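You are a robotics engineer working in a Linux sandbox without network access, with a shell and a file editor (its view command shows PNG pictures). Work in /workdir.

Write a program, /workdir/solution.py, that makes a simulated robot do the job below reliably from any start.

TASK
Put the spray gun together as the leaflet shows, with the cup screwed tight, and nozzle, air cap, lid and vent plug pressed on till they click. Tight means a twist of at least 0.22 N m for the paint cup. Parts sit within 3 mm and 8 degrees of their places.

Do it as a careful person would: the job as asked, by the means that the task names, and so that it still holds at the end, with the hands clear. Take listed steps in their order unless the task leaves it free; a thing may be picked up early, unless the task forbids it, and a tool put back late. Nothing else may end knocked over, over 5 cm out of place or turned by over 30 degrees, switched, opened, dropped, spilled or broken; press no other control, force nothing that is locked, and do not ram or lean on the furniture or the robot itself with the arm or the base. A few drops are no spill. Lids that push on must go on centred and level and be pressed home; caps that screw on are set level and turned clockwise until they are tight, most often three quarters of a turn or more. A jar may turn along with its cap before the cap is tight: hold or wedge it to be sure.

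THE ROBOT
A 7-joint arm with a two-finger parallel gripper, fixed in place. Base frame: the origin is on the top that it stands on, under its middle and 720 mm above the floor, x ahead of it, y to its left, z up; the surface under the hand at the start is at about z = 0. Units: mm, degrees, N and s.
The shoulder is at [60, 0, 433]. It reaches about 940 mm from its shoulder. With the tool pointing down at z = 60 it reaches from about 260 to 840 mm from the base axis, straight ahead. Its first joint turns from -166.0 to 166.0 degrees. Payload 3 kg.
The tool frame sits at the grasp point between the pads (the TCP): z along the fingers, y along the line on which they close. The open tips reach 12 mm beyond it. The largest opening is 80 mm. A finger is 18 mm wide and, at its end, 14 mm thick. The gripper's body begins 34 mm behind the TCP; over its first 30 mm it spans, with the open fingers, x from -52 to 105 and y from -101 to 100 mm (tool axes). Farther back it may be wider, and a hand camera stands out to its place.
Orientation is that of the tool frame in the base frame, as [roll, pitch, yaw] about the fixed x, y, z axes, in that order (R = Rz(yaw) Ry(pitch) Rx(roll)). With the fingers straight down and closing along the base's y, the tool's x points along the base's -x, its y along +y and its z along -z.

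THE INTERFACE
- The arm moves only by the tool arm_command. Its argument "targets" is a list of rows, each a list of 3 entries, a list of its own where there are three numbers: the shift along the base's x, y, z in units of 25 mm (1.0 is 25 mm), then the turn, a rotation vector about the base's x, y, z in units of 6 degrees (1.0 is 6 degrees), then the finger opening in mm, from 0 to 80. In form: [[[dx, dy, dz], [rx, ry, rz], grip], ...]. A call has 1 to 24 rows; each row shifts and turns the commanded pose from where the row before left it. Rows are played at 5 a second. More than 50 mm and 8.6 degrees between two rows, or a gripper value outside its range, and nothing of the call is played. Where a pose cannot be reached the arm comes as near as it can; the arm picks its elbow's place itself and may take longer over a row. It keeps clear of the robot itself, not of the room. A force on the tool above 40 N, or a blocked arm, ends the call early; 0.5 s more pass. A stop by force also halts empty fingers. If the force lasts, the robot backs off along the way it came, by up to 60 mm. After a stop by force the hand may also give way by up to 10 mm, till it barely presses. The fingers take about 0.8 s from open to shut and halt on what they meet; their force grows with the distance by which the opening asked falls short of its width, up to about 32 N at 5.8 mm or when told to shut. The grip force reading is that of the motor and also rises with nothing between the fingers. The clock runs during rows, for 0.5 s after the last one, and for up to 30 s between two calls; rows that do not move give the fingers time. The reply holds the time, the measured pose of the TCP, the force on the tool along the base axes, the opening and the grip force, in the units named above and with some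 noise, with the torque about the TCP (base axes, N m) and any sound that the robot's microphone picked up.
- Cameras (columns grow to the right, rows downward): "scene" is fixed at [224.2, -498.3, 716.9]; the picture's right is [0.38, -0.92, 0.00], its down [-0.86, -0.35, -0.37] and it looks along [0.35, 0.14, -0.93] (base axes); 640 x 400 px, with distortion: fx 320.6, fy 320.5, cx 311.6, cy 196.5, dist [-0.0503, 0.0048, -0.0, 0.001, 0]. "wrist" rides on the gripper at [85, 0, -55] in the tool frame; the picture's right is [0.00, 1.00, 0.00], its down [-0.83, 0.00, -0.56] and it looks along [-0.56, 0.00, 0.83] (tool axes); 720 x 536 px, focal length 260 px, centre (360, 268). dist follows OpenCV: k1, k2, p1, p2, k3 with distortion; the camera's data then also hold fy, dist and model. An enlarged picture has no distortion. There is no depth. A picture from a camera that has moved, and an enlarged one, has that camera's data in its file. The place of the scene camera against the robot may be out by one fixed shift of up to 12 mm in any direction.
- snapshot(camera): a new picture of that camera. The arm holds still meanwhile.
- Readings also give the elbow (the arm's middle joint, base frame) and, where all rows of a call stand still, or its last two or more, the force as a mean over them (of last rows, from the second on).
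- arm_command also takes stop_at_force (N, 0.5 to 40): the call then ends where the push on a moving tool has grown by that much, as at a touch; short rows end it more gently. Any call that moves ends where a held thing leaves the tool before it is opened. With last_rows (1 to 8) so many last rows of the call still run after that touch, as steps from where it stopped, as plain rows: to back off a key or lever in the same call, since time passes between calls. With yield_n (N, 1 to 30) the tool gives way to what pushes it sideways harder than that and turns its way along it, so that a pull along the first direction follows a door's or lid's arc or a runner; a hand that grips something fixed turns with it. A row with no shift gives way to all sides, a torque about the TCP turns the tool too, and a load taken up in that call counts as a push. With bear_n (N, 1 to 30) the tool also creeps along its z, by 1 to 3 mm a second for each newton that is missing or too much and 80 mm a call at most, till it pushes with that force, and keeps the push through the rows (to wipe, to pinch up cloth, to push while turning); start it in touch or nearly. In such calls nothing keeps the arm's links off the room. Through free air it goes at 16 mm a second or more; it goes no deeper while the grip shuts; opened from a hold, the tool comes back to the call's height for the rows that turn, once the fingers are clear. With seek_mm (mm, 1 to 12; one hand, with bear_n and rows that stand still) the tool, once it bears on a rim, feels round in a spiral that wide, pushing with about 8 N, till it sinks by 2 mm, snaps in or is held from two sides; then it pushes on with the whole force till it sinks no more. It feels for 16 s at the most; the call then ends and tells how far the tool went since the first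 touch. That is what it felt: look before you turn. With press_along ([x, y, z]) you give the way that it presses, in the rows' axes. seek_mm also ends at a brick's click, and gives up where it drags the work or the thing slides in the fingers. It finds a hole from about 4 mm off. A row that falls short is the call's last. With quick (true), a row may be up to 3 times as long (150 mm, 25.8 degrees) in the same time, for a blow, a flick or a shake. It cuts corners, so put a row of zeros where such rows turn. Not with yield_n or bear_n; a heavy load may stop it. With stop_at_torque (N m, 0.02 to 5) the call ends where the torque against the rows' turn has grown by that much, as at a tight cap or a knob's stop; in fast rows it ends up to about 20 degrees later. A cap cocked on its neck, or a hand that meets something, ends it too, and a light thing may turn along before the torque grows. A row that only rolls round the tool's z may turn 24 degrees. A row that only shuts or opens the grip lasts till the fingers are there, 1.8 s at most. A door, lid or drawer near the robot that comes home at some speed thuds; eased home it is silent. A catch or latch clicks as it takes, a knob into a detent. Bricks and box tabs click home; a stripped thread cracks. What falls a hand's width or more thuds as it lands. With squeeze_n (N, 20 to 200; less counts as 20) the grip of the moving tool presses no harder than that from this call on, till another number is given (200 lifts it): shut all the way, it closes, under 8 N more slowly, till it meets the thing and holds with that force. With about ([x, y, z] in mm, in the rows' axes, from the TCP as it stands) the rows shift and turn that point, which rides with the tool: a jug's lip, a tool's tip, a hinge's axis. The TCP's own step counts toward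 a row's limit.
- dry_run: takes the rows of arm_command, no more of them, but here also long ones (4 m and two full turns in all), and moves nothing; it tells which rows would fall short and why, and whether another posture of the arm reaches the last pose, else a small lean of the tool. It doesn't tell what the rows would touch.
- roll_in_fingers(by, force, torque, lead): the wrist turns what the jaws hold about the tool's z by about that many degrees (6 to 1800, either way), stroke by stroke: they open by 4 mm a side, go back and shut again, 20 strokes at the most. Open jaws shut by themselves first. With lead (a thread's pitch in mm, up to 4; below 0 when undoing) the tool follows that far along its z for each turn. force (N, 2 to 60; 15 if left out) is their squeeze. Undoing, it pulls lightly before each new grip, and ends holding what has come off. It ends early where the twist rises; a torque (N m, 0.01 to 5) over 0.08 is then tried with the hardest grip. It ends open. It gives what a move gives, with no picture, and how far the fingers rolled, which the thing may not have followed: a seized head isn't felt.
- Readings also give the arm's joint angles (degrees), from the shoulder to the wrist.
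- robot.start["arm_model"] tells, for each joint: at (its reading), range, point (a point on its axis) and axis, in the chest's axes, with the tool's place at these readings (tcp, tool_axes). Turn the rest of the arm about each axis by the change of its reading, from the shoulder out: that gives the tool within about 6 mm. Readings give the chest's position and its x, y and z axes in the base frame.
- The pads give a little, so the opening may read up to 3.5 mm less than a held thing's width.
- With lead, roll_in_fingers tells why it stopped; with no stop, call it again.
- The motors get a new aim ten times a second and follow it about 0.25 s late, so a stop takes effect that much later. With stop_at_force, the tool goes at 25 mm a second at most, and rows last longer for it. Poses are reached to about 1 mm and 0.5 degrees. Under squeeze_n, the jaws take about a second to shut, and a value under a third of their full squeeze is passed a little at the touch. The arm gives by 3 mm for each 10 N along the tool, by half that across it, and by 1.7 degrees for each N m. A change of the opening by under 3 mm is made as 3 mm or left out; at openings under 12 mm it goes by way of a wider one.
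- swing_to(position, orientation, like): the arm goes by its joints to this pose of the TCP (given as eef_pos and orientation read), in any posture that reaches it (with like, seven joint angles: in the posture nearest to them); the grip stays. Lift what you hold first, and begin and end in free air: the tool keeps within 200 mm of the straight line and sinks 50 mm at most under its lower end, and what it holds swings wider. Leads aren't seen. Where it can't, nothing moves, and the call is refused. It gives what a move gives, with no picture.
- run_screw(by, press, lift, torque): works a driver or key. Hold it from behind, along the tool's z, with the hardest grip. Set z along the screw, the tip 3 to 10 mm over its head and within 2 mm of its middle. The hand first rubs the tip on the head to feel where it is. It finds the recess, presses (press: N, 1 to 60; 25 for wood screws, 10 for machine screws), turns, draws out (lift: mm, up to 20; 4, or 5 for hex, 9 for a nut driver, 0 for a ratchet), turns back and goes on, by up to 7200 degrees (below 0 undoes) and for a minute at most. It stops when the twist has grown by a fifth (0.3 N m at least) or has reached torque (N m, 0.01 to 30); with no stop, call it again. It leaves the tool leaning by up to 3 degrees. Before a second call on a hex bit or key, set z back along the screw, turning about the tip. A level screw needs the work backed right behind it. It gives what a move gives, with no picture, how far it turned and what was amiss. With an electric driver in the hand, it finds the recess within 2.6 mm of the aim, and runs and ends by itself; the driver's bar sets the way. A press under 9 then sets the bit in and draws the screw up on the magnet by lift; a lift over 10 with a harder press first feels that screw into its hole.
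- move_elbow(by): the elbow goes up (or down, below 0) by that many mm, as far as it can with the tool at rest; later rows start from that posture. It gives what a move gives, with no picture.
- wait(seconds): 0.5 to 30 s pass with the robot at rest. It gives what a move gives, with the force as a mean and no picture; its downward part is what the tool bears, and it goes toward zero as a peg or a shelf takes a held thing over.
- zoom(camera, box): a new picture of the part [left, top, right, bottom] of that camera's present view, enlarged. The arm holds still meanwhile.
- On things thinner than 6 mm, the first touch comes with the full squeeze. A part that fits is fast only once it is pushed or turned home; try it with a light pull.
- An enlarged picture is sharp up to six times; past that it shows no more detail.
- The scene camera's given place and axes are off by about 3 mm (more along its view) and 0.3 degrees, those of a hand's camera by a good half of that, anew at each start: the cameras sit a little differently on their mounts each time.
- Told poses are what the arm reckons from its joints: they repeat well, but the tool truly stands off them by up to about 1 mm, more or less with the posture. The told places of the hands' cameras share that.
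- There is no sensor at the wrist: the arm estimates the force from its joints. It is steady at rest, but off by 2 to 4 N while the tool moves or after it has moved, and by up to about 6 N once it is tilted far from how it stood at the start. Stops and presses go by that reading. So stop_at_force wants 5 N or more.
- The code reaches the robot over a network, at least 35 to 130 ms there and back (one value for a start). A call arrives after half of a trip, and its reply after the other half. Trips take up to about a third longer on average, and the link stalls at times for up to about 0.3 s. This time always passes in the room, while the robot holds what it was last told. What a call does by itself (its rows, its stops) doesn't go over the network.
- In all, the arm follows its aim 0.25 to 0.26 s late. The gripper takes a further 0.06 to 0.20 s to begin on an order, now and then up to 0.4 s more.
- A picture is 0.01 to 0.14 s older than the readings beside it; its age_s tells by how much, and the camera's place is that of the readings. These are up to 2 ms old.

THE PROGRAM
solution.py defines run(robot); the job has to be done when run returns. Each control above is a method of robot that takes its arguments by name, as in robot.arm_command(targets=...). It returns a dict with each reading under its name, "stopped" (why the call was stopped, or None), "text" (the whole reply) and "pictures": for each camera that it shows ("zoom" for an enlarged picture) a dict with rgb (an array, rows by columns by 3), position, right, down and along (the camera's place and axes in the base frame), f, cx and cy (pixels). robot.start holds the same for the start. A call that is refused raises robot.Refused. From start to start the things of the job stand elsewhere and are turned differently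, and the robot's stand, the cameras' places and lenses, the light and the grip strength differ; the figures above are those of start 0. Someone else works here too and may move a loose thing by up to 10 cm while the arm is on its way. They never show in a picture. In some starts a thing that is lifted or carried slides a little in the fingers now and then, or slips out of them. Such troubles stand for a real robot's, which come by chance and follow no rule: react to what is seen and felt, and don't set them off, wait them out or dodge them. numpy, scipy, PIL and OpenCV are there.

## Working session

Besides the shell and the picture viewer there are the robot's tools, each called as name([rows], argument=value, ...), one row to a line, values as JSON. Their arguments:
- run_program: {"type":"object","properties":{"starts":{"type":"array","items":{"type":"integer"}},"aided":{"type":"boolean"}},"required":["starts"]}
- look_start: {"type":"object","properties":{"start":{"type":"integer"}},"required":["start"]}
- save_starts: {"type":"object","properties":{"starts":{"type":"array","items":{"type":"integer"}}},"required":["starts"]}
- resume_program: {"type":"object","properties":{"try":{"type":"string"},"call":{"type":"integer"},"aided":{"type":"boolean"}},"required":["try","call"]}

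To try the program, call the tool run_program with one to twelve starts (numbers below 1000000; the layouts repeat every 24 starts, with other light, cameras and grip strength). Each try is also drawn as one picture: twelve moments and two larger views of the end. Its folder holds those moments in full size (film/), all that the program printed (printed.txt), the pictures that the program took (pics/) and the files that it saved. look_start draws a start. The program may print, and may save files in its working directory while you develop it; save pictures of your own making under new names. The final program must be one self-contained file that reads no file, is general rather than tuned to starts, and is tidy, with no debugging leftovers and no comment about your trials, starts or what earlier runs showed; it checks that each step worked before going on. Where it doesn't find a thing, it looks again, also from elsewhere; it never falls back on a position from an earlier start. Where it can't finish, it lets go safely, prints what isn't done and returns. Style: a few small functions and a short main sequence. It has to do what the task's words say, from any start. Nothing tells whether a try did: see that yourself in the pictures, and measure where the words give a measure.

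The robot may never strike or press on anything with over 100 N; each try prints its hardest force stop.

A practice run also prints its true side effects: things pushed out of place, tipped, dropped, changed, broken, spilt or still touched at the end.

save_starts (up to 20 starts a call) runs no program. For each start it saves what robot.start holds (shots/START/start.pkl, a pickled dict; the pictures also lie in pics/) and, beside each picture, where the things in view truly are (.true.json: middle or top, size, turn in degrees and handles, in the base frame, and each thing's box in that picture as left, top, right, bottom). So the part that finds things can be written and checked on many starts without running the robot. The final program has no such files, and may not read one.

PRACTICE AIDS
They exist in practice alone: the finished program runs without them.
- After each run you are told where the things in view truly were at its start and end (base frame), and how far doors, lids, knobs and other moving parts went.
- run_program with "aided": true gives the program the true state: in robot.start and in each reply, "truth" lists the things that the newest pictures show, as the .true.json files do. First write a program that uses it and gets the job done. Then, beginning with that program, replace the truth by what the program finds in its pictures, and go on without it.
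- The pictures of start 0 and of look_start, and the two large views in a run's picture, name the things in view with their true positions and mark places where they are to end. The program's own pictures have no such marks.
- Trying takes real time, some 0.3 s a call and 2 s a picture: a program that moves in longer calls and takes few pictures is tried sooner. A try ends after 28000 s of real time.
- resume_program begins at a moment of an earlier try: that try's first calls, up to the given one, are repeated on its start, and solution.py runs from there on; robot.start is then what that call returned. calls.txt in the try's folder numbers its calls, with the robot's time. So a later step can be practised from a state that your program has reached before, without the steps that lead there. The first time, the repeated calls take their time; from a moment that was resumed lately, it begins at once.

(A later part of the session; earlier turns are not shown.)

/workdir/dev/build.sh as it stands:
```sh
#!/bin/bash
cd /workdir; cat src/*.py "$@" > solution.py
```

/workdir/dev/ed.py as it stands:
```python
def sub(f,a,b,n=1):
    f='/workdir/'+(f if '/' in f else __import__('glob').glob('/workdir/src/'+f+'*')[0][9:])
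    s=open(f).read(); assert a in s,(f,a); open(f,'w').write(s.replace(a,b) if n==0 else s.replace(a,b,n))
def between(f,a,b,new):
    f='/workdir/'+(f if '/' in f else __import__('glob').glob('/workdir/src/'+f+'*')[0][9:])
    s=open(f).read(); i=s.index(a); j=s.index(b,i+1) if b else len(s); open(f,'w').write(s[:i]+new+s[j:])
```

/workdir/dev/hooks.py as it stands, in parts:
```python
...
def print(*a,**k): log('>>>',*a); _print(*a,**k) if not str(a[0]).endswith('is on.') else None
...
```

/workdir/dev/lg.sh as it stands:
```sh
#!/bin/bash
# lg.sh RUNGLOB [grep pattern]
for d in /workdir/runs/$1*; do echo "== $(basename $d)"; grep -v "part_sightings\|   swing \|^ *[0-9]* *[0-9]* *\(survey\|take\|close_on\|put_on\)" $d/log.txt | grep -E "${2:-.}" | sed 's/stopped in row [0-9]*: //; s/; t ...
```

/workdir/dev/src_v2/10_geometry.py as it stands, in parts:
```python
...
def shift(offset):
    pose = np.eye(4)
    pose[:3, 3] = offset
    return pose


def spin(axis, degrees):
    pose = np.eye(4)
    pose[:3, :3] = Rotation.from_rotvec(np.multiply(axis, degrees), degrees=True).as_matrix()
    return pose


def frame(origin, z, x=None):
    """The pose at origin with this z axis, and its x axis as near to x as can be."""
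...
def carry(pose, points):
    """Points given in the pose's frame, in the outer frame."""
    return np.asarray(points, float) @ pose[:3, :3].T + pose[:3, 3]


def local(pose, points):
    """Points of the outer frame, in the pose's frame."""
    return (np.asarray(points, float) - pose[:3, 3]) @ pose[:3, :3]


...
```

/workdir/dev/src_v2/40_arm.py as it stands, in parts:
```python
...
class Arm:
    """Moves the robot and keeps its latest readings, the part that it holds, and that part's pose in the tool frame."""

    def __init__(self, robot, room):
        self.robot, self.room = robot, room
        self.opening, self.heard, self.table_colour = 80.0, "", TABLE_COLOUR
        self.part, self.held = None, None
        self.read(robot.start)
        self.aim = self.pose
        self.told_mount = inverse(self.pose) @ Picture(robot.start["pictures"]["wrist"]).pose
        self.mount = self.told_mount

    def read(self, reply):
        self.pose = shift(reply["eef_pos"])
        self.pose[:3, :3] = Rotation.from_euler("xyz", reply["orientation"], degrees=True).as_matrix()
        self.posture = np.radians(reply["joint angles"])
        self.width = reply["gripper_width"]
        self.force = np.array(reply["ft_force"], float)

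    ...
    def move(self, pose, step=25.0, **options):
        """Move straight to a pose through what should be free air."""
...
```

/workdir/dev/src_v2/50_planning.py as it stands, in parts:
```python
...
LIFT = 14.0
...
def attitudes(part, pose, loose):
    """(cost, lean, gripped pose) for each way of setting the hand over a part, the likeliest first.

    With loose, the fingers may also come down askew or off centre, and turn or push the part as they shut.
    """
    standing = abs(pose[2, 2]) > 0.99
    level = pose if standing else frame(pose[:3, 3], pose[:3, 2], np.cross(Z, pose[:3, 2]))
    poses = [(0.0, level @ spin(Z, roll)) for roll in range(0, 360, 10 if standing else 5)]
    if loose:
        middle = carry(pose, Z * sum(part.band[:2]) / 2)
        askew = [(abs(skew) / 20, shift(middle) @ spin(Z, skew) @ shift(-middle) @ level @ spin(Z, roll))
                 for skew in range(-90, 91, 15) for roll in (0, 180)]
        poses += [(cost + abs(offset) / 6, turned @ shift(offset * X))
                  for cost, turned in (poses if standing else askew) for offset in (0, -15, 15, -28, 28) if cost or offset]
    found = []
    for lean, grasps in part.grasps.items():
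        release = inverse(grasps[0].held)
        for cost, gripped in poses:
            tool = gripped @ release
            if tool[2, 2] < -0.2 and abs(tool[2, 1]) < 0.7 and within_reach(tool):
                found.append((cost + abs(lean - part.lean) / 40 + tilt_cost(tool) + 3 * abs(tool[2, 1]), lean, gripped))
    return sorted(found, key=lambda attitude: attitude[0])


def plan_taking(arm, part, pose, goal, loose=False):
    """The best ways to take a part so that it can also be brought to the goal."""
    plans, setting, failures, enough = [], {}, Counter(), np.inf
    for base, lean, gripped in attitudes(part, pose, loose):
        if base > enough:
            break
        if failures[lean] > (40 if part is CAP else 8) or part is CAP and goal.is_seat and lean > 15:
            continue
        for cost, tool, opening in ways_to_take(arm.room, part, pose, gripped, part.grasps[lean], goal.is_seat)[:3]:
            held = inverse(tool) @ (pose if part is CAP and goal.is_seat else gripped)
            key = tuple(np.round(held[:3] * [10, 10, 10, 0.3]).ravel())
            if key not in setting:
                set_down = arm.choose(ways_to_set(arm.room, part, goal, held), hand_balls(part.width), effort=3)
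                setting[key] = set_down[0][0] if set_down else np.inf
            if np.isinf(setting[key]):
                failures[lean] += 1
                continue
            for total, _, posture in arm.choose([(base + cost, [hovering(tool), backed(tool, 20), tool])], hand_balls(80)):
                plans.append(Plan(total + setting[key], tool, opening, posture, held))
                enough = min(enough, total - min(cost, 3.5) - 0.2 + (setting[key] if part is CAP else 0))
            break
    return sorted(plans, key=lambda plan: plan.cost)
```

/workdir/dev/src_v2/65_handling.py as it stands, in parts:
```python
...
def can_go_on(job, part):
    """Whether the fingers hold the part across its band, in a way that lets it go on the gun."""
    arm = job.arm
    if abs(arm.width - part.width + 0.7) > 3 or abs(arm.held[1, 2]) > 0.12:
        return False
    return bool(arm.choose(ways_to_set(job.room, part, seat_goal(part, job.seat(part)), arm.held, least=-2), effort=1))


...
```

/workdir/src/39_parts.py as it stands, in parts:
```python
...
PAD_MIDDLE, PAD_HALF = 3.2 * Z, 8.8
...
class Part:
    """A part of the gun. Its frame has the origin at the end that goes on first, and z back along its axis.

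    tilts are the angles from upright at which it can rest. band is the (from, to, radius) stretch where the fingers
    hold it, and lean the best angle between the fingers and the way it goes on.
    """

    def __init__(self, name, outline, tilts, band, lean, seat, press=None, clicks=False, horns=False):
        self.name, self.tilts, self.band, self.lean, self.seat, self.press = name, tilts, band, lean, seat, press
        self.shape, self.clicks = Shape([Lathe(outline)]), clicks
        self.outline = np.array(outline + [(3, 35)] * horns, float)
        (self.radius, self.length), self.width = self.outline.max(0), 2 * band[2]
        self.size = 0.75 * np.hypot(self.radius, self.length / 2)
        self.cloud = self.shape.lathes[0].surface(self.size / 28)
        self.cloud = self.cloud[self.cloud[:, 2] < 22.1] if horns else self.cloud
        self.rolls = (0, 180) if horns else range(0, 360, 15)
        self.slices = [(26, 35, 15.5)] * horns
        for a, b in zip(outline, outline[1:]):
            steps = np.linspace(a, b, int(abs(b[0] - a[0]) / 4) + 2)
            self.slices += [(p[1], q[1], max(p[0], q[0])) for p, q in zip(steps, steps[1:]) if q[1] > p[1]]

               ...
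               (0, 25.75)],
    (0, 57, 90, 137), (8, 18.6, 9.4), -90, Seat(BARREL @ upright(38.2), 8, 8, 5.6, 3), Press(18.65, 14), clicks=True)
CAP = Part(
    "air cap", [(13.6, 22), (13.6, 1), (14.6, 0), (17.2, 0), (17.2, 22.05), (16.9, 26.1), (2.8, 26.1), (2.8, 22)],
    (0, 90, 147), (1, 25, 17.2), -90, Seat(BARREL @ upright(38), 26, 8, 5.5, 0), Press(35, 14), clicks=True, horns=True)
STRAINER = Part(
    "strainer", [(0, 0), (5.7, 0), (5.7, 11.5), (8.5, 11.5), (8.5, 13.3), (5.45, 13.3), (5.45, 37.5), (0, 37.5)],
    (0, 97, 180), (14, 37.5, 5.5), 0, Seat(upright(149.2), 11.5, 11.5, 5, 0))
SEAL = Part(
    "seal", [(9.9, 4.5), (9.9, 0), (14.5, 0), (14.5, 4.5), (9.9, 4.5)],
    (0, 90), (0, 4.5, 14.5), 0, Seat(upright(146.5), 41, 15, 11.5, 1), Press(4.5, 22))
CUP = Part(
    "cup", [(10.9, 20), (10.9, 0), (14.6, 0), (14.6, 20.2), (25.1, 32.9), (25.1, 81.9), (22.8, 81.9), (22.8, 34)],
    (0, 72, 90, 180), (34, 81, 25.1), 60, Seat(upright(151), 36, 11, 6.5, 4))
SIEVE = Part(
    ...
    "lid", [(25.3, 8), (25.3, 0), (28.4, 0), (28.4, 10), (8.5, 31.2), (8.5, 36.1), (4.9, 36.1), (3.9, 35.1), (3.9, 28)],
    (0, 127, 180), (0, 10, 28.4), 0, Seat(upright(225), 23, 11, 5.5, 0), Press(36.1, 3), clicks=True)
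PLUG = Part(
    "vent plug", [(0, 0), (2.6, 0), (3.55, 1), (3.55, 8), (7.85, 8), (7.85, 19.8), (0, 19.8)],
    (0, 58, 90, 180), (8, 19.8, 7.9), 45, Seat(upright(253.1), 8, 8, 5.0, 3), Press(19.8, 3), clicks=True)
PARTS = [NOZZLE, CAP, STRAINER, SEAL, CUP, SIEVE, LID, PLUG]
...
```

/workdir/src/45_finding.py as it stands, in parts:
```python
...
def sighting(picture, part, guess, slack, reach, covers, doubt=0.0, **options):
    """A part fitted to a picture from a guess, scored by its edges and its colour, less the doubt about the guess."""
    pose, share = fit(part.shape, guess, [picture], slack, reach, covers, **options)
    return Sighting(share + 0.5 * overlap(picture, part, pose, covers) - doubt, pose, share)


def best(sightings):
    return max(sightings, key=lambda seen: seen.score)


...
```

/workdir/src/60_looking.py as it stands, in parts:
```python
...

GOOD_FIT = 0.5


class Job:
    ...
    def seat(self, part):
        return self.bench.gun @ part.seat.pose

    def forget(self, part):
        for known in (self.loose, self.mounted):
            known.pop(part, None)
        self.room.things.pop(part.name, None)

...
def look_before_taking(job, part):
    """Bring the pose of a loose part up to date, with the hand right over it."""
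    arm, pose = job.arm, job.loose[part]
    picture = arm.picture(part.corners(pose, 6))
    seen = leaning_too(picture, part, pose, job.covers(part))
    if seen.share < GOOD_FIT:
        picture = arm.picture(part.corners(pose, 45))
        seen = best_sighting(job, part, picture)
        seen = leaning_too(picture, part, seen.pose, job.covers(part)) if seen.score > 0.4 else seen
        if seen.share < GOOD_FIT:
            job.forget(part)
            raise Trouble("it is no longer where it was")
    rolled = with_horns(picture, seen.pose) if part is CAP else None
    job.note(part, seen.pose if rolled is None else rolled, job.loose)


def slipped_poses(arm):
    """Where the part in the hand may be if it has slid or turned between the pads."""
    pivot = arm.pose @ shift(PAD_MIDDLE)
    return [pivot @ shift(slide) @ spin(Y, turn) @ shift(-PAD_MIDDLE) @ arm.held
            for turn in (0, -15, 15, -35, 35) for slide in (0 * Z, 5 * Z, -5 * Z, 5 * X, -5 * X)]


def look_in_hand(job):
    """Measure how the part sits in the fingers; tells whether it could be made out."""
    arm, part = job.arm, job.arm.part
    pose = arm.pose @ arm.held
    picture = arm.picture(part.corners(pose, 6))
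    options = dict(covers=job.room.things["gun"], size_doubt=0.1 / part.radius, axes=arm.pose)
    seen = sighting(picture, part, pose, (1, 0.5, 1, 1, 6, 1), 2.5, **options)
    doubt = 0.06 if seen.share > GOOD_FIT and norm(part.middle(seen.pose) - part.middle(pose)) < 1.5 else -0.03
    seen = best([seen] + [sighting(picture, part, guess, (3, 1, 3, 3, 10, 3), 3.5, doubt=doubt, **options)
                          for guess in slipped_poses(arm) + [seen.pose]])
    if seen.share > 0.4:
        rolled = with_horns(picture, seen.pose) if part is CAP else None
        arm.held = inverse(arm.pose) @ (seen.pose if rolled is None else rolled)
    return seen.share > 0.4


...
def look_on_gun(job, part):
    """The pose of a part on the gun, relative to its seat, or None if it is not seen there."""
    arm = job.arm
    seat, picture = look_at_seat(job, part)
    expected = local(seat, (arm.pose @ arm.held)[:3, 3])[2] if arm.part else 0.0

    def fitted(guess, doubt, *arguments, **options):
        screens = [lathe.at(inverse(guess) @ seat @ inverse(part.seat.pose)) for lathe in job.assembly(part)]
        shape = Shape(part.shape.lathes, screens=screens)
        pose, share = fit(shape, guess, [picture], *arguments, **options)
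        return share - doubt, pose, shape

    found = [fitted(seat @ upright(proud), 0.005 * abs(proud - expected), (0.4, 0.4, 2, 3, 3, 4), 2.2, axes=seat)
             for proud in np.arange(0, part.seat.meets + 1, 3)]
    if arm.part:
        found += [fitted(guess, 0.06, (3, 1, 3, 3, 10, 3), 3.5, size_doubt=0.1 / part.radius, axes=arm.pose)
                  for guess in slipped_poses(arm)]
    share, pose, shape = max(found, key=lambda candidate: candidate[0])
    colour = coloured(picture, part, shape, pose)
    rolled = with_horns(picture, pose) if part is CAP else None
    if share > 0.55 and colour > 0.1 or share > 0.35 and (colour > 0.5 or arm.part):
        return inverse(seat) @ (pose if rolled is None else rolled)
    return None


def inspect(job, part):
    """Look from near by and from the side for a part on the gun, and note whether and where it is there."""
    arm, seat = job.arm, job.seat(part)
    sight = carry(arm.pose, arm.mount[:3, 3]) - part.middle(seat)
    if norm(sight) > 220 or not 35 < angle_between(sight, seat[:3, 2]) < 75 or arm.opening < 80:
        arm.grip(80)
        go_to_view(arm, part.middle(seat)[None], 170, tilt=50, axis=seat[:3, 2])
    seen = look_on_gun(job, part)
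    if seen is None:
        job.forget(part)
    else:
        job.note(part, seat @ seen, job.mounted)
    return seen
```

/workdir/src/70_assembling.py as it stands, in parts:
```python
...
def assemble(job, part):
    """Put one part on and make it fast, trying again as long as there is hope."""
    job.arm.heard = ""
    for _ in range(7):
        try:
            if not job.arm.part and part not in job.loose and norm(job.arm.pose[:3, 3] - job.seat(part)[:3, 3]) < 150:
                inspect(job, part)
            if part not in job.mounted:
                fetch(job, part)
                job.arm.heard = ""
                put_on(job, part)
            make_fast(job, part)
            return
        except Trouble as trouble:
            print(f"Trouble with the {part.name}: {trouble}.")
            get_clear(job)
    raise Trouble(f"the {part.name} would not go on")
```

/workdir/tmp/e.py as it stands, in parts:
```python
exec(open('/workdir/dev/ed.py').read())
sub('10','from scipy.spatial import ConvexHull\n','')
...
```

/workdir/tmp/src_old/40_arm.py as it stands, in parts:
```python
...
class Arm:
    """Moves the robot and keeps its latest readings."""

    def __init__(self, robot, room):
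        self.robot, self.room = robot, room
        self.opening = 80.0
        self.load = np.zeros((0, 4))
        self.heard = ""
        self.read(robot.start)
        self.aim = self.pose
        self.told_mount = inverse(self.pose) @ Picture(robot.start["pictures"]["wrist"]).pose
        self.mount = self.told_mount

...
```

View /workdir/tmp/a.png

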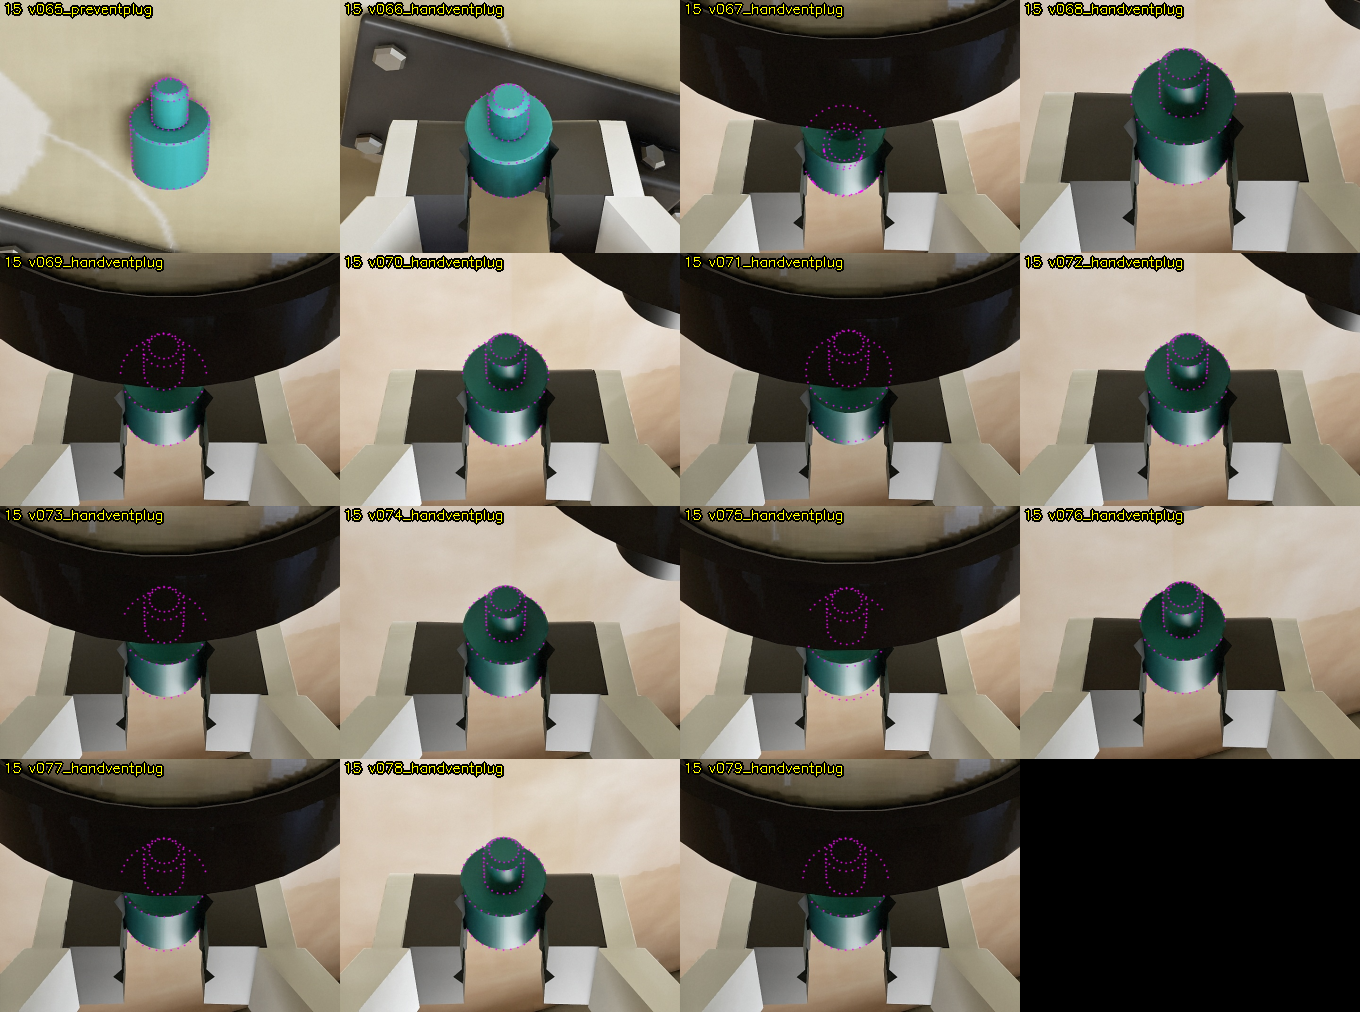

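```bash
cd /workdir; dev/lg.sh 028_start12 '.' 170 | grep -v "identify\|look_at_seat" | awk '/strainer is on/{f=1} /seal is on/{f=0} /lid is on/{f=1} f' | head -60
```

```text
 173 242 >>> The strainer is on.
 173 242 choose_taking seal direct c4.2 lean -0 tilt 0 open 12 held [0. -0. 12.6] at [-225. -52. 20.] 3.2s
 177 253 look_before_taking [0.63 1.49 0.03 0.3 0.07 -0. ] 0.81 0.81 err [-0.25 0.09 -0.73] v031_preseal 0.9s
 187 265 REFUSED [27.5 61.8 5.8 81.8 -9.7 36.8 -51.8] [651.5 374.5 44.4] {}
 188 265 >>> Trouble with the seal: it is not in the fingers.
 188 265 get_clear
 191 269 choose_taking seal direct c4.8 lean -0 tilt 1 open 12 held [-6. 0. 12.6] at [-221. -22. 20.] 0.3s
 195 274 look_before_taking [-1.68 -0.03 0.01 0.54 0.06 0.02] 0.78 0.79 err [-0.27 -0.05 -0.74] v033_preseal 0.9s
 209 290 look_in_hand True [-0.37 0.89 -0.63 -0.16 -2.71 -0. ] 0.67 0.68 w 27.0 err [-1.14 -0.54 0.43] v034_handseal 0.9s
 210 294 carry 15 top 236 [18. 11. 2. 137. -6. 32. -80.] off [-1. -0. 1. 0. -1. 0. 0.]
 213 297 look_in_hand True [-0.05 -0.32 0.29 -0.08 -0.16 -0. ] 0.66 0.67 w 27.0 err [0.06 0.58 -0.33] v035_handseal 0.9s
 219 309 . {'stop_at_force': 8} at [1.97 4.99 159.4 ] F [1.7 -1.56 3.4 ] w 27.0 FSTOP []
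 220 312 . {'stop_at_force': 15} at [2.46 5.06 159.1 ] F [2.9 -1.63 4.5 ] w 27.0 FSTOP []
 222 312 look_on_gun [-2.29 -3.64 -2.08] 0.76 col 0.59 HELD tilt 9.3 [-0.37 -0.17 0.25] v038_onseal 1.2s
 222 312 feel_in False 1.2s
 226 318 look_in_hand True [-0.08 -0.33 -0.1 -0.05 -1.83 0.1 ] 0.66 0.69 w 27.0 err [-0.42 0.29 -0.44] v039_handseal 0.9s
 235 332 . {'stop_at_force': 8} at [1.54 4.71 160.6 ] F [-0.5 -0.21 3.5 ] w 27.0 FSTOP []
 236 336 . {'stop_at_force': 15} at [2.04 4.63 159.2 ] F [-0.85 -0.42 4. ] w 27.0 FSTOP []
 238 337 look_on_gun [-1.01 -1.13 -4.07] 0.85 col 0.65 HELD tilt 7.9 [-0.37 -0.17 0.25] v042_onseal 1.1s
 238 337 feel_in True 1.1s
 243 343 look_on_gun [-0.15 0.17 -0.73] 0.74 col 0.79 tilt 0.9 [-0.37 -0.17 0.25] v043_onseal 0.6s
 252 355 . {'stop_at_force': 7} at [-0.44 -0.1 163.7 ] F [-0.21 -1.77 4.3 ] w 21.4 FSTOP []
 253 358 . {'stop_at_force': 16} at [-0.8 0.11 163.5 ] F [-1.49 -0.78 3.2 ] w 21.4 FSTOP []
 256 361 press_home True 0.4s
 258 362 look_on_gun [-0.36 0.46 -0.73] 0.75 col 0.71 tilt 1.0 [-1.08 0.54 0.25] v044_onseal 0.6s
 404 664 >>> The lid is on.
 404 664 choose_taking vent plug direct c5.6 lean 75 tilt 15 open 12 held [14.59 0. 11.25] at [-257. 78. 8.] 3.4s
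 407 675 look_before_taking [1.05 -0.09 0. -0.31 0.11 0.4 ] 0.86 0.86 err [0.12 -0.95 -0.05] v068_preventplug 0.9s
 421 690 look_in_hand True [-0.2 0.62 0.16 0.04 -1.01 -0.14] 0.85 0.85 w 14.6 err [0.45 -1.87 0.36] v069_handventplug 0.8s
 422 698 carry 19 top 316 [120. 73. -79. 134. -2. 45. 102.] off [1. 2. -0. 0. 3. -0. -2.]
 425 701 look_in_hand True [0.44 -0.22 1.2 -0.04 -0.12 0.16] 0.74 0.74 w 14.6 err [1.24 -0.6 0.87] v070_handventplug 0.7s
 433 710 . {'stop_at_force': 8} at [-2.29 -7.45 278.7 ] F [0.64 1.91 4.5 ] w 14.6 FSTOP []
 434 713 . {'stop_at_force': 15} at [-2.36 -7.52 276.4 ] F [0.85 1.13 6. ] w 14.6 FSTOP []
 436 714 look_on_gun [0.01 -0.07 4.94] 0.96 col 0.70 HELD tilt 0.4 [-0.37 -0.17 5. ] v073_onventplug 1.8s
 436 714 feel_in True 1.8s
 444 726 look_on_gun [-0.16 0.22 6.62] 0.62 col 0.82 tilt 4.6 [0.34 1.95 5. ] v074_onventplug 1.1s
 452 740 . {'stop_at_force': 7} at [-0.51 0.11 291.9 ] F [0.07 -1.2 3.5 ] w 2.6 FSTOP []
 453 745 . {'stop_at_force': 24} at [-0.87 -1.66 286.1 ] F [0.14 -1.13 5.1 ] w 2.7 the force on the tool passed its limit at 40 N ['heard: snap']
 456 748 press_home True heard: snap 0.4s
 459 751 look_on_gun [-0.01 0.05 0.84] 0.88 col 0.96 tilt 1.4 [-0.37 -0.17 1. ] v075_onventplug 1.1s
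 459 751 >>> The vent plug is on.
```

```bash
cd /workdir; export OMP_NUM_THREADS=1 OPENBLAS_NUM_THREADS=1; cat > tmp/e1.py <<'EOF'
exec(open('/workdir/dev/ed.py').read())
between('60','def slipped_poses','def look_in_hand','''def slipped(arm, turn, slide):
    """The pose of the part in the hand if it has turned between the pads, and slid along and across its axis."""
    low, high, _ = arm.part.band
    pivot = carry(arm.held, Z * np.clip(local(arm.held, PAD_MIDDLE)[2], low + 2, high - 2))
    along = arm.held[:3, 2]
    return arm.pose @ shift(pivot + slide @ np.array([along, np.cross(Y, along)])) @ spin(Y, turn) @ shift(-pivot) @ arm.held


''')
sub('60','''    seen = best([seen] + [sighting(picture, part, guess, (3, 1, 3, 3, 10, 3), 3.5, doubt=doubt, **options)
                          for guess in slipped_poses(arm) + [seen.pose]])''','''    guesses = [slipped(arm, turn, slide) for turn in SLIP_TURNS for slide in ((0, 0), (5, 0), (-5, 0), (0, 5), (0, -5))]
    seen = best([seen] + [sighting(picture, part, guess, (3, 1, 3, 3, 10, 3), 3.5, doubt=doubt, **options)
                          for guess in guesses + [seen.pose]])''')
sub('60','''        found += [fitted(guess, 0.06, (3, 1, 3, 3, 10, 3), 3.5, size_doubt=0.1 / part.radius, axes=arm.pose)
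                  for guess in slipped_poses(arm)]''','''        found += [fitted(slipped(arm, turn, (slide, 0)), 0.06 + 0.01 * slide, (1, 0.7, 1, 2, 8, 2), 3, axes=arm.pose)
                  for turn in SLIP_TURNS for slide in (0, 3, 6)]''')
sub('60','GOOD_FIT = 0.5\n','GOOD_FIT = 0.5\nSLIP_TURNS = (0, -15, 15, -35, 35)\n')
sub('39','''    hold it, and lean the best angle between the fingers and the way it goes on.''','''    hold it. leans are the best angle between the fingers and the way it goes on, and the largest at which the hand
    camera still sees it go on.''')
sub('39','tilts, band, lean, seat, press=None','tilts, band, leans, seat, press=None')
sub('39','self.name, self.tilts, self.band, self.lean, self.seat, self.press = name, tilts, band, lean, seat, press','self.name, self.tilts, self.band, self.leans, self.seat, self.press = name, tilts, band, leans, seat, press')
sub('39','9.4), -90,','9.4), (-90, 60),'); sub('39','17.2), -90,','17.2), (-90, 15),'); sub('39','5.5), 0, Seat','5.5), (0, 75), Seat')
sub('39','14.5), 0, Seat','14.5), (0, 60), Seat'); sub('39','25.1), 60,','25.1), (60, 105),'); sub('39','4.5), 0, Seat','4.5), (0, 60), Seat')
sub('39','28.4), 0, Seat','28.4), (0, 75), Seat'); sub('39','7.9), 45,','7.9), (45, 75),')
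sub('50','abs(lean - part.lean)','abs(lean - part.leans[0])')
sub('50','part is CAP and goal.is_seat and lean > 15:','goal.is_seat and lean > part.leans[1]:')
sub('65','''    if abs(arm.width - part.width + 0.7) > 3 or abs(arm.held[1, 2]) > 0.12:
        return False''','''    lean = np.degrees(np.arctan2(-arm.held[0, 2], -arm.held[2, 2]))
    if abs(arm.width - part.width + 0.7) > 3 or abs(arm.held[1, 2]) > 0.12 or lean > part.leans[1] + 9 or arm.offers > 1:
        return False''')
sub('65','''    job.forget(part)
    arm.move(shift(LIFT''','''    arm.offers = 0
    job.forget(part)
    arm.move(shift(LIFT''')
sub('40','self.part, self.held = None, None','self.part, self.held, self.offers = None, None, 0')
sub('40','''    """Moves the robot and keeps its latest readings, the part that it holds, and that part's pose in the tool frame."""''','''    """Moves the robot and keeps its latest readings.

    part is what it holds, held that part's pose in the tool frame, offers how often it was brought to the gun so held.
    """''')
sub('70','''    arm, seat = job.arm, job.seat(part)
    options = ways_to_set''','''    arm, seat = job.arm, job.seat(part)
    arm.offers += 1
    options = ways_to_set''')
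sub('70','for _ in range(7):','for _ in range(9):')
sub('tmp/g1.py','-25','-15',0)
EOF
python3 tmp/e1.py; python3 tmp/g1.py 027_start1,027_start7,028_start12,028_start13 | sed 's/array//; s/  */ /g' | grep "plug\|seal\|cup\|nozz"
```

```text
027_1 nozzle old [ 0.03 -0.03 3.91] 0.77 T [ 4.7 -0.96 0. ] new (([ 0. , -0. , 3.9]), 0.2) 0.77 0.77 0.4s
027_1 seal old [0.21 0.34 7.2 ] 0.68 T [0.61 0.31 7.25] new (([0.2, 0.3, 7.2]), 0.6) 0.68 0.70 0.5s
027_1 cup old [-0.17 -0.13 4.25] 0.59 T [ 1.32 -0.39 4.05] new (([-0.2, -0.1, 4.2]), 0.4) 0.59 0.61 1.0s
027_1 vent plug old [-0.05 0.08 0.97] 0.65 T [-2.92 -1.82 6. ] new (([-1.4, -0.5, 8.3]), 23.0) 0.65 0.78 0.4s
027_7 nozzle old [ 0.02 -0.02 3.72] 0.76 T [ 3.52 -0.28 0. ] new (([ 0. , -0. , 3.7]), 0.4) 0.76 0.75 0.5s
027_7 seal old [0.17 0.22 8.03] 0.69 T [-4.4 0.81 14.25] new (([-0.1, -0.2, 10. ]), 6.2) 0.69 0.74 0.6s
027_7 cup old None 0.32 T [ 1.6 1.8 12.05] new (([ 2.5, 1.7, 12.4]), 1.3) 0.32 0.59 1.1s
027_7 cup old [-0.08 -0.17 5.7 ] 0.60 T [-0.4 -1.2 6.05] new (([-0.1, -0.2, 5.7]), 0.9) 0.60 0.58 1.0s
027_7 vent plug old [0.04 0.05 2.04] 0.98 T [ 0.6 -0.2 2. ] new (([0., 0., 2.]), 0.8) 0.98 0.81 0.5s
028_12 nozzle old [-0. -0.04 3.78] 0.73 T [ 3.71 -0.23 0. ] new (([-0. , -0. , 3.8]), 1.0) 0.73 0.73 0.4s
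028_12 seal old [-2.29 -3.64 -2.08] 0.76 T [-0.37 -0.17 0.25] new (([ 0. , 0. , -0.7]), 1.3) 0.68 0.67 0.5s
028_12 seal old [-1.01 -1.13 -4.07] 0.85 T [-0.37 -0.17 0.25] new (([ 0.1, 0. , -0.5]), 2.7) 0.73 0.68 0.5s
028_12 cup old [0.03 0.01 4.54] 0.67 T [-0.37 -0.17 4.05] new (([0. , 0. , 4.5]), 0.1) 0.66 0.67 1.1s
028_12 vent plug old [ 0.01 -0.07 4.94] 0.96 T [-0.37 -0.17 5. ] new (([ 0. , -0.1, 4.9]), 0.4) 0.91 0.77 0.4s
028_13 nozzle old [-0.02 -0.03 4.12] 0.73 T [3.68 0.55 2. ] new (([-0. , -0. , 4.1]), 7.3) 0.71 0.73 0.4s
028_13 seal old [0.19 0.22 5.95] 0.73 T [0.31 1.22 6.25] new (([0.2, 0.2, 5.9]), 2.5) 0.73 0.72 0.5s
028_13 cup old [-0.03 0.06 4.24] 0.58 T [-0.4 0.52 4.05] new (([-0. , 0.1, 4.2]), 0.3) 0.58 0.58 1.0s
028_13 vent plug old [-2.04 2.07 6.35] 0.96 T [-0.4 0.52 4. ] new (([-0.1, -0.1, 4.3]), 1.9) 0.81 0.86 0.4s
028_13 vent plug old [-0.84 0.87 11.97] 0.94 T [ 1.72 -1.6 8. ] new (([-1.2, 1.1, 12.5]), 0.1) 0.59 0.80 0.5s
028_13 vent plug old [ 0.04 -0.01 0.99] 0.96 T [-0.4 0.52 2. ] new (([ 0., -0., 1.]), 0.4) 0.94 0.86 0.5s
```

```bash
cd /workdir; dev/build.sh dev/hooks.py; python3 -c "import solution"
```

```text
(no output)
```

run_program(starts=[39,16,17,18,20,21,22,23], aided=true)

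```text
start 39: the program ran to its end; ended at 78 s after 35 calls; force stops 0; side effects: none; picture: runs/029_start39/film.png
truly, at the start (base frame, mm): paint strainer middle [387.0, 149.0, 24.0], turned -13.0 degrees; cup seal middle [191.0, 97.0, 21.0], turned -8.0 degrees; cup sieve middle [576.0, 13.0, 16.0], turned -10.0 degrees; fluid nozzle middle [713.0, 127.0, 28.0], turned 90.0 degrees; air cap middle [790.0, 128.0, 35.0], turned -180.0 degrees; paint cup middle [487.0, 274.0, 24.0], turned -178.0 degrees; cup lid middle [590.0, 265.0, 18.0], turned 15.0 degrees; vent plug middle [493.0, 65.0, 8.0], turned -74.0 degrees
truly, at the end (base frame, mm): paint strainer middle [387.0, 149.0, 24.0], turned -13.0 degrees; cup seal middle [191.0, 97.0, 21.0], turned -8.0 degrees; cup sieve middle [576.0, 13.0, 16.0], turned -10.0 degrees; fluid nozzle middle [713.0, 127.0, 28.0], turned 90.0 degrees; air cap middle [790.0, 128.0, 35.0], turned -180.0 degrees; paint cup middle [487.0, 274.0, 24.0], turned -178.0 degrees; cup lid middle [590.0, 265.0, 18.0], turned 15.0 degrees; vent plug middle [493.0, 65.0, 8.0], turned -74.0 degrees; spray gun leaflet middle [426.0, 443.0, 133.0], turned -6.0 degrees
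Trouble with the nozzle: there is no way to take it.
Trouble with the nozzle: there is no way to take it.
Trouble with the nozzle: there is no way to take it.
Trouble with the nozzle: there is no way to take it.
Trouble with the nozzle: there is no way to take it.
Trouble with the nozzle: there is no way to take it.
Trouble with the nozzle: there is no way to take it.
Trouble with the nozzle: there is no way to take it.
Trouble with the nozzle: there is no way to take it.
Stopped, as the nozzle would not go on. Not done: nozzle, air cap, strainer, seal, cup, sieve, lid, vent plug.

start 16: the program ran to its end; ended at 727 s after 433 calls; force stops 0; side effects: none; picture: runs/029_start16/film.png
truly, at the start (base frame, mm): paint strainer middle [643.0, 47.0, 19.0], turned -34.0 degrees; cup seal middle [716.0, 373.0, 29.0], turned -135.0 degrees; cup sieve middle [282.0, 70.0, 16.0], turned 136.0 degrees; fluid nozzle middle [399.0, 7.0, 28.0], turned -45.0 degrees; air cap middle [345.0, -48.0, 35.0], turned 45.0 degrees; paint cup middle [805.0, 260.0, 24.0], turned 96.0 degrees; cup lid middle [521.0, 54.0, 18.0], turned -17.0 degrees; vent plug middle [539.0, 219.0, 8.0], turned 0.0 degrees
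truly, at the end (base frame, mm): air cap middle [525.0, 104.0, 125.0], turned 134.0 degrees; paint cup middle [564.0, 143.0, 192.0], turned -132.0 degrees; cup lid middle [564.0, 143.0, 243.0], turned 9.0 degrees; vent plug middle [564.0, 143.0, 263.0], turned 69.0 degrees

start 17: the program ran to its end; ended at 264 s after 173 calls; force stops 0; side effects: none; picture: runs/029_start17/film.png
truly, at the start (base frame, mm): paint strainer middle [210.0, -390.0, 24.0], turned -62.0 degrees; cup seal middle [-3.0, -273.0, 21.0], turned -26.0 degrees; cup sieve middle [288.0, -575.0, 16.0], turned 165.0 degrees; fluid nozzle middle [382.0, -626.0, 28.0], turned 45.0 degrees; air cap middle [437.0, -680.0, 35.0], turned 135.0 degrees; paint cup middle [27.0, -472.0, 24.0], turned -55.0 degrees; cup lid middle [380.0, -493.0, 18.0], turned -31.0 degrees; vent plug middle [78.0, -179.0, 8.0], turned 159.0 degrees
truly, at the end (base frame, mm): paint strainer middle [210.0, -390.0, 24.0], turned -62.0 degrees; cup seal middle [-3.0, -273.0, 21.0], turned -26.0 degrees; cup sieve middle [288.0, -575.0, 16.0], turned 165.0 degrees; fluid nozzle middle [282.0, -497.0, 125.0], turned 17.0 degrees; air cap middle [285.0, -500.0, 125.0], turned 45.0 degrees; paint cup middle [27.0, -472.0, 24.0], turned -55.0 degrees; cup lid middle [380.0, -493.0, 18.0], turned -31.0 degrees; vent plug middle [78.0, -179.0, 8.0], turned 159.0 degrees; spray gun leaflet middle [508.0, -377.0, 133.0], turned -51.0 degrees
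Trouble with the air cap: it is not in the fingers.
Trouble with the strainer: there is no way to take it.
Trouble with the strainer: there is no way to take it.
Trouble with the strainer: there is no way to take it.
Trouble with the strainer: there is no way to take it.
Trouble with the strainer: there is no way to take it.
Trouble with the strainer: there is no way to take it.
Trouble with the strainer: there is no way to take it.
Trouble with the strainer: there is no way to take it.
Trouble with the strainer: there is no way to take it.
Stopped, as the strainer would not go on. Not done: strainer, seal, cup, sieve, lid, vent plug.

start 18: the program ran to its end; ended at 773 s after 474 calls; force stops 1, the hardest at 51 N; side effects: none; picture: runs/029_start18/film.png
truly, at the start (base frame, mm): paint strainer middle [600.0, 216.0, 19.0], turned -156.0 degrees; cup seal middle [752.0, 474.0, 21.0], turned -126.0 degrees; cup sieve middle [416.0, -54.0, 16.0], turned -115.0 degrees; fluid nozzle middle [364.0, 113.0, 28.0], turned -45.0 degrees; air cap middle [310.0, 58.0, 35.0], turned 45.0 degrees; paint cup middle [467.0, 270.0, 24.0], turned -138.0 degrees; cup lid middle [345.0, 292.0, 18.0], turned -46.0 degrees; vent plug middle [693.0, 297.0, 8.0], turned -59.0 degrees; spray gun leaflet middle [760.0, 114.0, 133.0], turned -127.0 degrees
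truly, at the end (base frame, mm): cup seal middle [529.0, 249.0, 149.0], turned -152.0 degrees; air cap middle [490.0, 210.0, 125.0], turned 135.0 degrees; paint cup middle [529.0, 249.0, 192.0], turned -125.0 degrees; cup lid middle [529.0, 249.0, 243.0], turned -42.0 degrees; vent plug middle [529.0, 249.0, 263.0], turned -96.0 degrees; spray gun leaflet middle [760.0, 114.0, 133.0], turned -127.0 degrees
Trouble with the sieve: it is not in the fingers.

start 20: the program ran to its end; ended at 931 s after 613 calls; force stops 1, the hardest at 40 N; side effects: none; picture: runs/029_start20/film.png
truly, at the start (base frame, mm): paint strainer middle [496.0, 234.0, 19.0], turned -9.0 degrees; cup seal middle [191.0, 105.0, 21.0], turned 32.0 degrees; cup sieve middle [886.0, 69.0, 16.0], turned -175.0 degrees; fluid nozzle middle [713.0, 127.0, 28.0], turned 90.0 degrees; air cap middle [790.0, 128.0, 35.0], turned 180.0 degrees; paint cup middle [374.0, 17.0, 24.0], turned -82.0 degrees; cup lid middle [514.0, 20.0, 18.0], turned 146.0 degrees; vent plug middle [321.0, 179.0, 8.0], turned -118.0 degrees
truly, at the end (base frame, mm): cup seal middle [501.0, 148.0, 149.0], turned 36.0 degrees; air cap middle [556.0, 148.0, 125.0], turned 91.0 degrees; paint cup middle [500.0, 148.0, 192.0], turned -80.0 degrees; cup lid middle [500.0, 148.0, 243.0], turned 141.0 degrees; vent plug middle [500.0, 148.0, 263.0], turned -93.0 degrees; spray gun leaflet middle [536.0, 451.0, 133.0], turned 0.0 degrees
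Trouble with the air cap: it does not go into its socket.
Trouble with the air cap: it does not go into its socket.

start 21: the program ran to its end; ended at 803 s after 474 calls; force stops 0; side effects: none; picture: runs/029_start21/film.png
truly, at the start (base frame, mm): paint strainer middle [456.0, 349.0, 19.0], turned 17.0 degrees; cup seal middle [35.0, 241.0, 21.0], turned -2.0 degrees; cup sieve middle [467.0, 111.0, 16.0], turned 45.0 degrees; fluid nozzle middle [563.0, 277.0, 28.0], turned 90.0 degrees; air cap middle [640.0, 278.0, 35.0], turned 180.0 degrees; paint cup middle [295.0, 204.0, 24.0], turned -6.0 degrees; cup lid middle [739.0, 373.0, 18.0], turned -23.0 degrees; vent plug middle [-14.0, 319.0, 8.0], turned -151.0 degrees; spray gun leaflet middle [343.0, 568.0, 133.0], turned -11.0 degrees
truly, at the end (base frame, mm): cup seal middle [350.0, 298.0, 149.0], turned 16.0 degrees; air cap middle [406.0, 298.0, 125.0], turned 90.0 degrees; paint cup middle [350.0, 298.0, 192.0], turned -51.0 degrees; cup lid middle [350.0, 298.0, 243.0], turned -28.0 degrees; vent plug middle [350.0, 298.0, 263.0], turned 161.0 degrees; spray gun leaflet middle [343.0, 568.0, 133.0], turned -11.0 degrees

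start 22: the program ran to its end; ended at 658 s after 420 calls; force stops 1, the hardest at 40 N; side effects: none; picture: runs/029_start22/film.png
truly, at the start (base frame, mm): paint strainer middle [528.0, 167.0, 19.0], turned 82.0 degrees; cup seal middle [784.0, 429.0, 21.0], turned -142.0 degrees; cup sieve middle [533.0, -85.0, 16.0], turned 144.0 degrees; fluid nozzle middle [434.0, 42.0, 28.0], turned -45.0 degrees; air cap middle [381.0, -12.0, 35.0], turned 45.0 degrees; paint cup middle [641.0, 73.0, 24.0], turned -133.0 degrees; cup lid middle [389.0, 157.0, 18.0], turned 132.0 degrees; vent plug middle [714.0, 448.0, 8.0], turned 16.0 degrees
truly, at the end (base frame, mm): air cap middle [560.0, 139.0, 125.0], turned 135.0 degrees; paint cup middle [600.0, 178.0, 192.0], turned -106.0 degrees; cup lid middle [600.0, 178.0, 243.0], turned 137.0 degrees; vent plug middle [600.0, 178.0, 263.0], turned -29.0 degrees

start 23: the program ran to its end; ended at 623 s after 400 calls; force stops 0; side effects: none; picture: runs/029_start23/film.png
truly, at the start (base frame, mm): paint strainer middle [383.0, 169.0, 19.0], turned -105.0 degrees; cup seal middle [230.0, 193.0, 29.0], turned 0.0 degrees; cup sieve middle [418.0, 341.0, 16.0], turned -43.0 degrees; fluid nozzle middle [713.0, 227.0, 28.0], turned 90.0 degrees; air cap middle [790.0, 228.0, 35.0], turned -180.0 degrees; paint cup middle [505.0, 101.0, 24.0], turned 26.0 degrees; cup lid middle [607.0, 373.0, 18.0], turned 103.0 degrees; vent plug middle [333.0, 378.0, 8.0], turned 22.0 degrees
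truly, at the end (base frame, mm): cup seal middle [501.0, 248.0, 149.0], turned 5.0 degrees; air cap middle [555.0, 248.0, 125.0], turned -101.0 degrees; paint cup middle [500.0, 248.0, 192.0], turned -49.0 degrees; cup lid middle [500.0, 248.0, 243.0], turned 111.0 degrees; vent plug middle [500.0, 248.0, 263.0], turned 0.0 degrees; spray gun leaflet middle [458.0, 545.0, 133.0], turned -5.0 degrees
```

```bash
cd /workdir; dev/lg.sh 029_start39 '.' 200 | head -14; grep "part_sightings nozzle" runs/029_start39/log.txt;  dev/lg.sh 029_start17 '.' 200 | grep -v "look_at_seat" | head -60 | tail -50 | grep -v "^.*get_clear"; grep "part_sightings strainer" runs/029_start17/log.txt
```

```text
== 029_start39
 2 1 calibrate_camera ['0.91'] [-0.13 -2.3 0.13 0.03 -0.01 -0.01] 0.0s
 5 4 find_gun [500.6 148.22 0. ] ['0.67', '0.40', '0.37', '0.31', '0.31'] v001_gun 2.8s
 8 8 find_leaflet 0.94 [-86. 196. 0.] [192. 172. 131.] v002_leaflet 0.6s
 18 20 measure_gun [0.47 0.19 -1.29 0.02 -0.04 0.56] 0.69 0.8s
 24 32 best_sighting v003_closesieve 0.7s
 28 38 best_sighting v004_closenozzle 0.5s
 31 43 best_sighting v005_closenozzle 0.4s
 31 43 identify v006_survey ['air cap', 'lid'] 7.7s
 34 46 identify v007_survey [] 0.9s
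 34 46 >>> Trouble with the nozzle: there is no way to take it.
 34 46 get_clear
 34 46 >>> Trouble with the nozzle: there is no way to take it.
 34 46 get_clear
  21    24    part_sightings nozzle [('0.48/0.51', [-114.0, 4.0, 16.0], 137)] 0.4s
  28    38     part_sightings nozzle [('0.48/0.51', [-116.0, -1.0, 16.0], 136)] 0.5s
  31    43     part_sightings nozzle [('0.55/0.59', [-116.0, -3.0, 16.0], 137)] 0.4s
 41 53 identify v008_survey [] 3.8s
 41 53 choose_taking nozzle direct c2.2 lean -90 tilt 1 open 12 held [-14.23 -0. 7.2 ] at [212. -21. 27.] 2.1s
 44 63 look_before_taking [1.14 0.28 -0.01 0.54 0.55 -0.5 ] 0.81 0.83 err [0.39 -0.85 -0.7 ] v009_prenozzle 0.7s
 58 78 look_in_hand True [-0.67 -0.36 0.18 0.01 -2.16 -0.26] 0.71 0.72 w 17.7 err [-0.17 -0.47 -0.2 ] v010_handnozzle 0.9s
 59 82 carry 9 top 133 [-87. 38. 21. 117. -27. 27. -181.] off [-0. -0. 0. 0. -0. -0. 0.]
 62 84 look_in_hand True [-0.06 0.22 0.43 -0.01 0.22 0.21] 0.74 0.75 w 17.7 err [0.07 0.12 -0.72] v011_handnozzle 0.9s
 71 94 . {'stop_at_force': 8} at [57.65 0.4 132.8 ] F [-0.5 -0.78 1.1 ] w 17.7 FSTOP []
 72 98 . {'stop_at_force': 15} at [54.12 0.4 134.7 ] F [-1.7 -0.14 2.6 ] w 17.7 FSTOP []
 74 98 look_on_gun [0.1 0.01 2.87] 0.71 col 0.65 HELD tilt 5.2 [2.69 1.47 1. ] v014_onnozzle 0.7s
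 74 98 feel_in True 0.7s
 79 104 look_on_gun [0.17 -0.11 3.08] 0.69 col 0.68 tilt 5.0 [2.69 1.47 1. ] v015_onnozzle 0.4s
 88 116 . {'stop_at_force': 7} at [69.39 0.25 128.8 ] F [1.41 -0.57 -1.4 ] w 14.0 FSTOP []
 89 120 . {'stop_at_force': 24} at [65.64 0.18 128.4 ] F [2.62 -1.06 -2.3 ] w 14.0 FSTOP ['heard: snap']
 92 124 press_home True heard: snap 0.1s
 94 124 look_on_gun [0.12 -0.03 0.34] 0.68 col 0.71 tilt 1.6 [-0.85 0.76 0. ] v016_onnozzle 0.4s
 94 124 >>> The nozzle is on.
 94 124 choose_taking air cap direct c0.7 lean -90 tilt 5 open 12 held [-12.5 0. 3.2] at [288. -21. 35.] 2.0s
 97 130 with_horns ('by 1', 'level 1.0') 0.2s
 97 130 look_before_taking [1.83 -0.16 -0.03 0.75 -0.66 0.22] 0.85 0.87 err [0.01 -0.6 0.1 ] v017_preaircap 0.9s
 111 146 with_horns ('by 0', 'level -0.1') 0.2s
 111 146 look_in_hand True [-0.25 -0.37 0.63 -0. 0.29 -0.37] 0.84 0.84 w 33.4 err [0.74 -0.42 -0.21] v018_handaircap 1.1s
 111 146 REFUSED [-74. 47.7 11.2 103.1 -26.2 30.4 -178.7] [349.3 -569.8 89.7] {}
 112 146 >>> Trouble with the air cap: it is not in the fingers.
 116 154 with_horns None 0.2s
 116 154 look_on_gun None 0.27 col 0.00 tilt -1.0 [148.17 1.34 -89. ] v019_onaircap 0.6s
 119 159 identify v020_survey [] 0.6s
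 119 159 choose_taking air cap direct c0.8 lean -90 tilt 0 open 12 held [-12.5 0. 3.2] at [204. 2. 35.] 1.3s
 122 164 with_horns ('by 6', 'level -6.0') 0.3s
 122 164 look_before_taking [-0.59 -0.61 0. -4.93 3.43 -0.1 ] 0.86 0.87 err [0.25 0.03 -0.85] v021_preaircap 1.0s
 122 164 choose_taking air cap direct c0.6 lean -90 tilt 0 open 12 held [-12.5 -0. 3.2] at [204. 2. 35.] 0.7s
 125 168 with_horns ('by 0', 'level -6.0') 0.2s
 125 168 look_before_taking [-0.09 0.13 0. 0.03 0.05 -0.02] 0.86 0.86 err [0.16 0.16 -0.87] v022_preaircap 1.0s
 139 184 with_horns ('by 4', 'level -9.7') 0.2s
 139 184 look_in_hand True [0.45 -0.11 0.43 -4. 0.1 -0.29] 0.82 0.82 w 33.8 err [0.38 -0.09 -0.24] v023_handaircap 1.1s
 140 187 carry 7 top 129 [-110. 53. 45. 108. -40. 43. -178.] off [0. -0. -0. -0. 1. -0. -1.]
 143 189 with_horns ('by 0', 'level 0.1') 0.2s
 143 189 look_in_hand True [-0.12 -0.19 -0.1 0. -0.03 0. ] 0.83 0.83 w 33.8 err [0.74 -0.44 0.35] v024_handaircap 1.1s
 152 202 . {'stop_at_force': 8} at [51.92 -0.51 129.2 ] F [0.21 -0.5 -0.5 ] w 33.8 FSTOP []
 153 204 . {'stop_at_force': 15} at [50.16 -0.16 129.1 ] F [0.21 -0.78 -0.1 ] w 33.6 FSTOP []
 155 205 with_horns ('by 7', 'level 7.0') 0.2s
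 155 205 look_on_gun [0.51 0.03 1.22] 0.80 col 0.23 HELD tilt 1.0 [1.09 1.46 0. ] v027_onaircap 1.1s
 155 205 feel_in True 1.1s
 160 211 with_horns ('by 1', 'level 1.0') 0.2s
 160 211 look_on_gun [-0.32 -0.09 1.32] 0.84 col 0.24 tilt 1.8 [0.38 0.76 -1. ] v028_onaircap 0.6s
 165 221 . {'stop_at_force': 7} at [82.47 -0.26 128.9 ] F [0.99 -0.85 1. ] w 13.8 FSTOP []
 166 225 . {'stop_at_force': 24} at [81.41 0.1 128.9 ] F [0.99 -0.57 -0.2 ] w 13.8 FSTOP ['heard: snap']
 169 228 press_home True heard: snap 0.1s
 172 232 with_horns ('by 2', 'level 2.0') 0.2s
 172 232 look_on_gun [-0.04 -0.02 -0.41] 0.87 col 0.23 tilt 0.4 [-1.03 0.76 0. ] v029_onaircap 0.7s
  22    21    part_sightings strainer [('0.62/0.64', [-78.0, 24.0, 24.0], 0)] 0.2s
  25    28     part_sightings strainer [('0.72/0.82', [-77.0, 25.0, 24.0], 0)] 0.2s
```

```bash
cd /workdir; python3 - <<'EOF'
import cv2,glob,numpy as np
fs=sorted(glob.glob('runs/029_start39/v00[456]*.jpg'))+sorted(glob.glob('runs/029_start17/v00[3-6]*.jpg'))
print(fs)
ims=[cv2.resize(cv2.imread(f),(450,335)) for f in fs][:6]
cv2.imwrite('tmp/a.png',np.vstack([np.hstack(ims[:3]),np.hstack(ims[3:6])]))
EOF
grep "part_sightings" runs/029_start39/log.txt | head -12 | cut -c1-200
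```

```text
['runs/029_start39/v004_closenozzle.jpg', 'runs/029_start39/v005_closenozzle.jpg', 'runs/029_start39/v006_survey.jpg', 'runs/029_start17/v003_closestrainer.jpg', 'runs/029_start17/v004_closenozzle.jpg', 'runs/029_start17/v005_closenozzle.jpg', 'runs/029_start17/v006_survey.jpg']
  21    24    part_sightings nozzle [('0.48/0.51', [-114.0, 4.0, 16.0], 137)] 0.4s
  21    24    part_sightings air cap [] 0.2s
  21    24    part_sightings strainer [('0.86/0.88', [-114.0, 2.0, 24.0], 1)] 0.2s
  21    24    part_sightings seal [('0.84/0.85', [-310.0, -51.0, 20.0], 0), ('0.69/0.85', [-310.0, -51.0, 20.0], 0)] 0.4s
  21    24    part_sightings cup [('0.73/0.71', [-14.0, 127.0, 25.0], 90), ('0.33/0.24', [-251.0, 92.0, 26.0], 73)] 1.4s
  21    24    part_sightings sieve [('0.54/0.64', [77.0, -134.0, 22.0], 65)] 0.6s
  21    24    part_sightings lid [('0.32/0.30', [-104.0, 10.0, 23.0], 125), ('0.31/0.29', [-86.0, -12.0, 23.0], 1), ('0.22/0.14', [-50.0, -25.0, 23.0], 126)] 1.2s
  21    24    part_sightings vent plug [('0.84/0.85', [-8.0, -82.0, 8.0], 91)] 0.3s
  24    32     part_sightings sieve [('0.82/0.87', [75.0, -136.0, 16.0], 0)] 0.7s
  28    38     part_sightings nozzle [('0.48/0.51', [-116.0, -1.0, 16.0], 136)] 0.5s
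  31    43     part_sightings nozzle [('0.55/0.59', [-116.0, -3.0, 16.0], 137)] 0.4s
  34    46    part_sightings air cap [('0.71/0.72', [290.0, -20.0, 35.0], 90)] 0.4s
```

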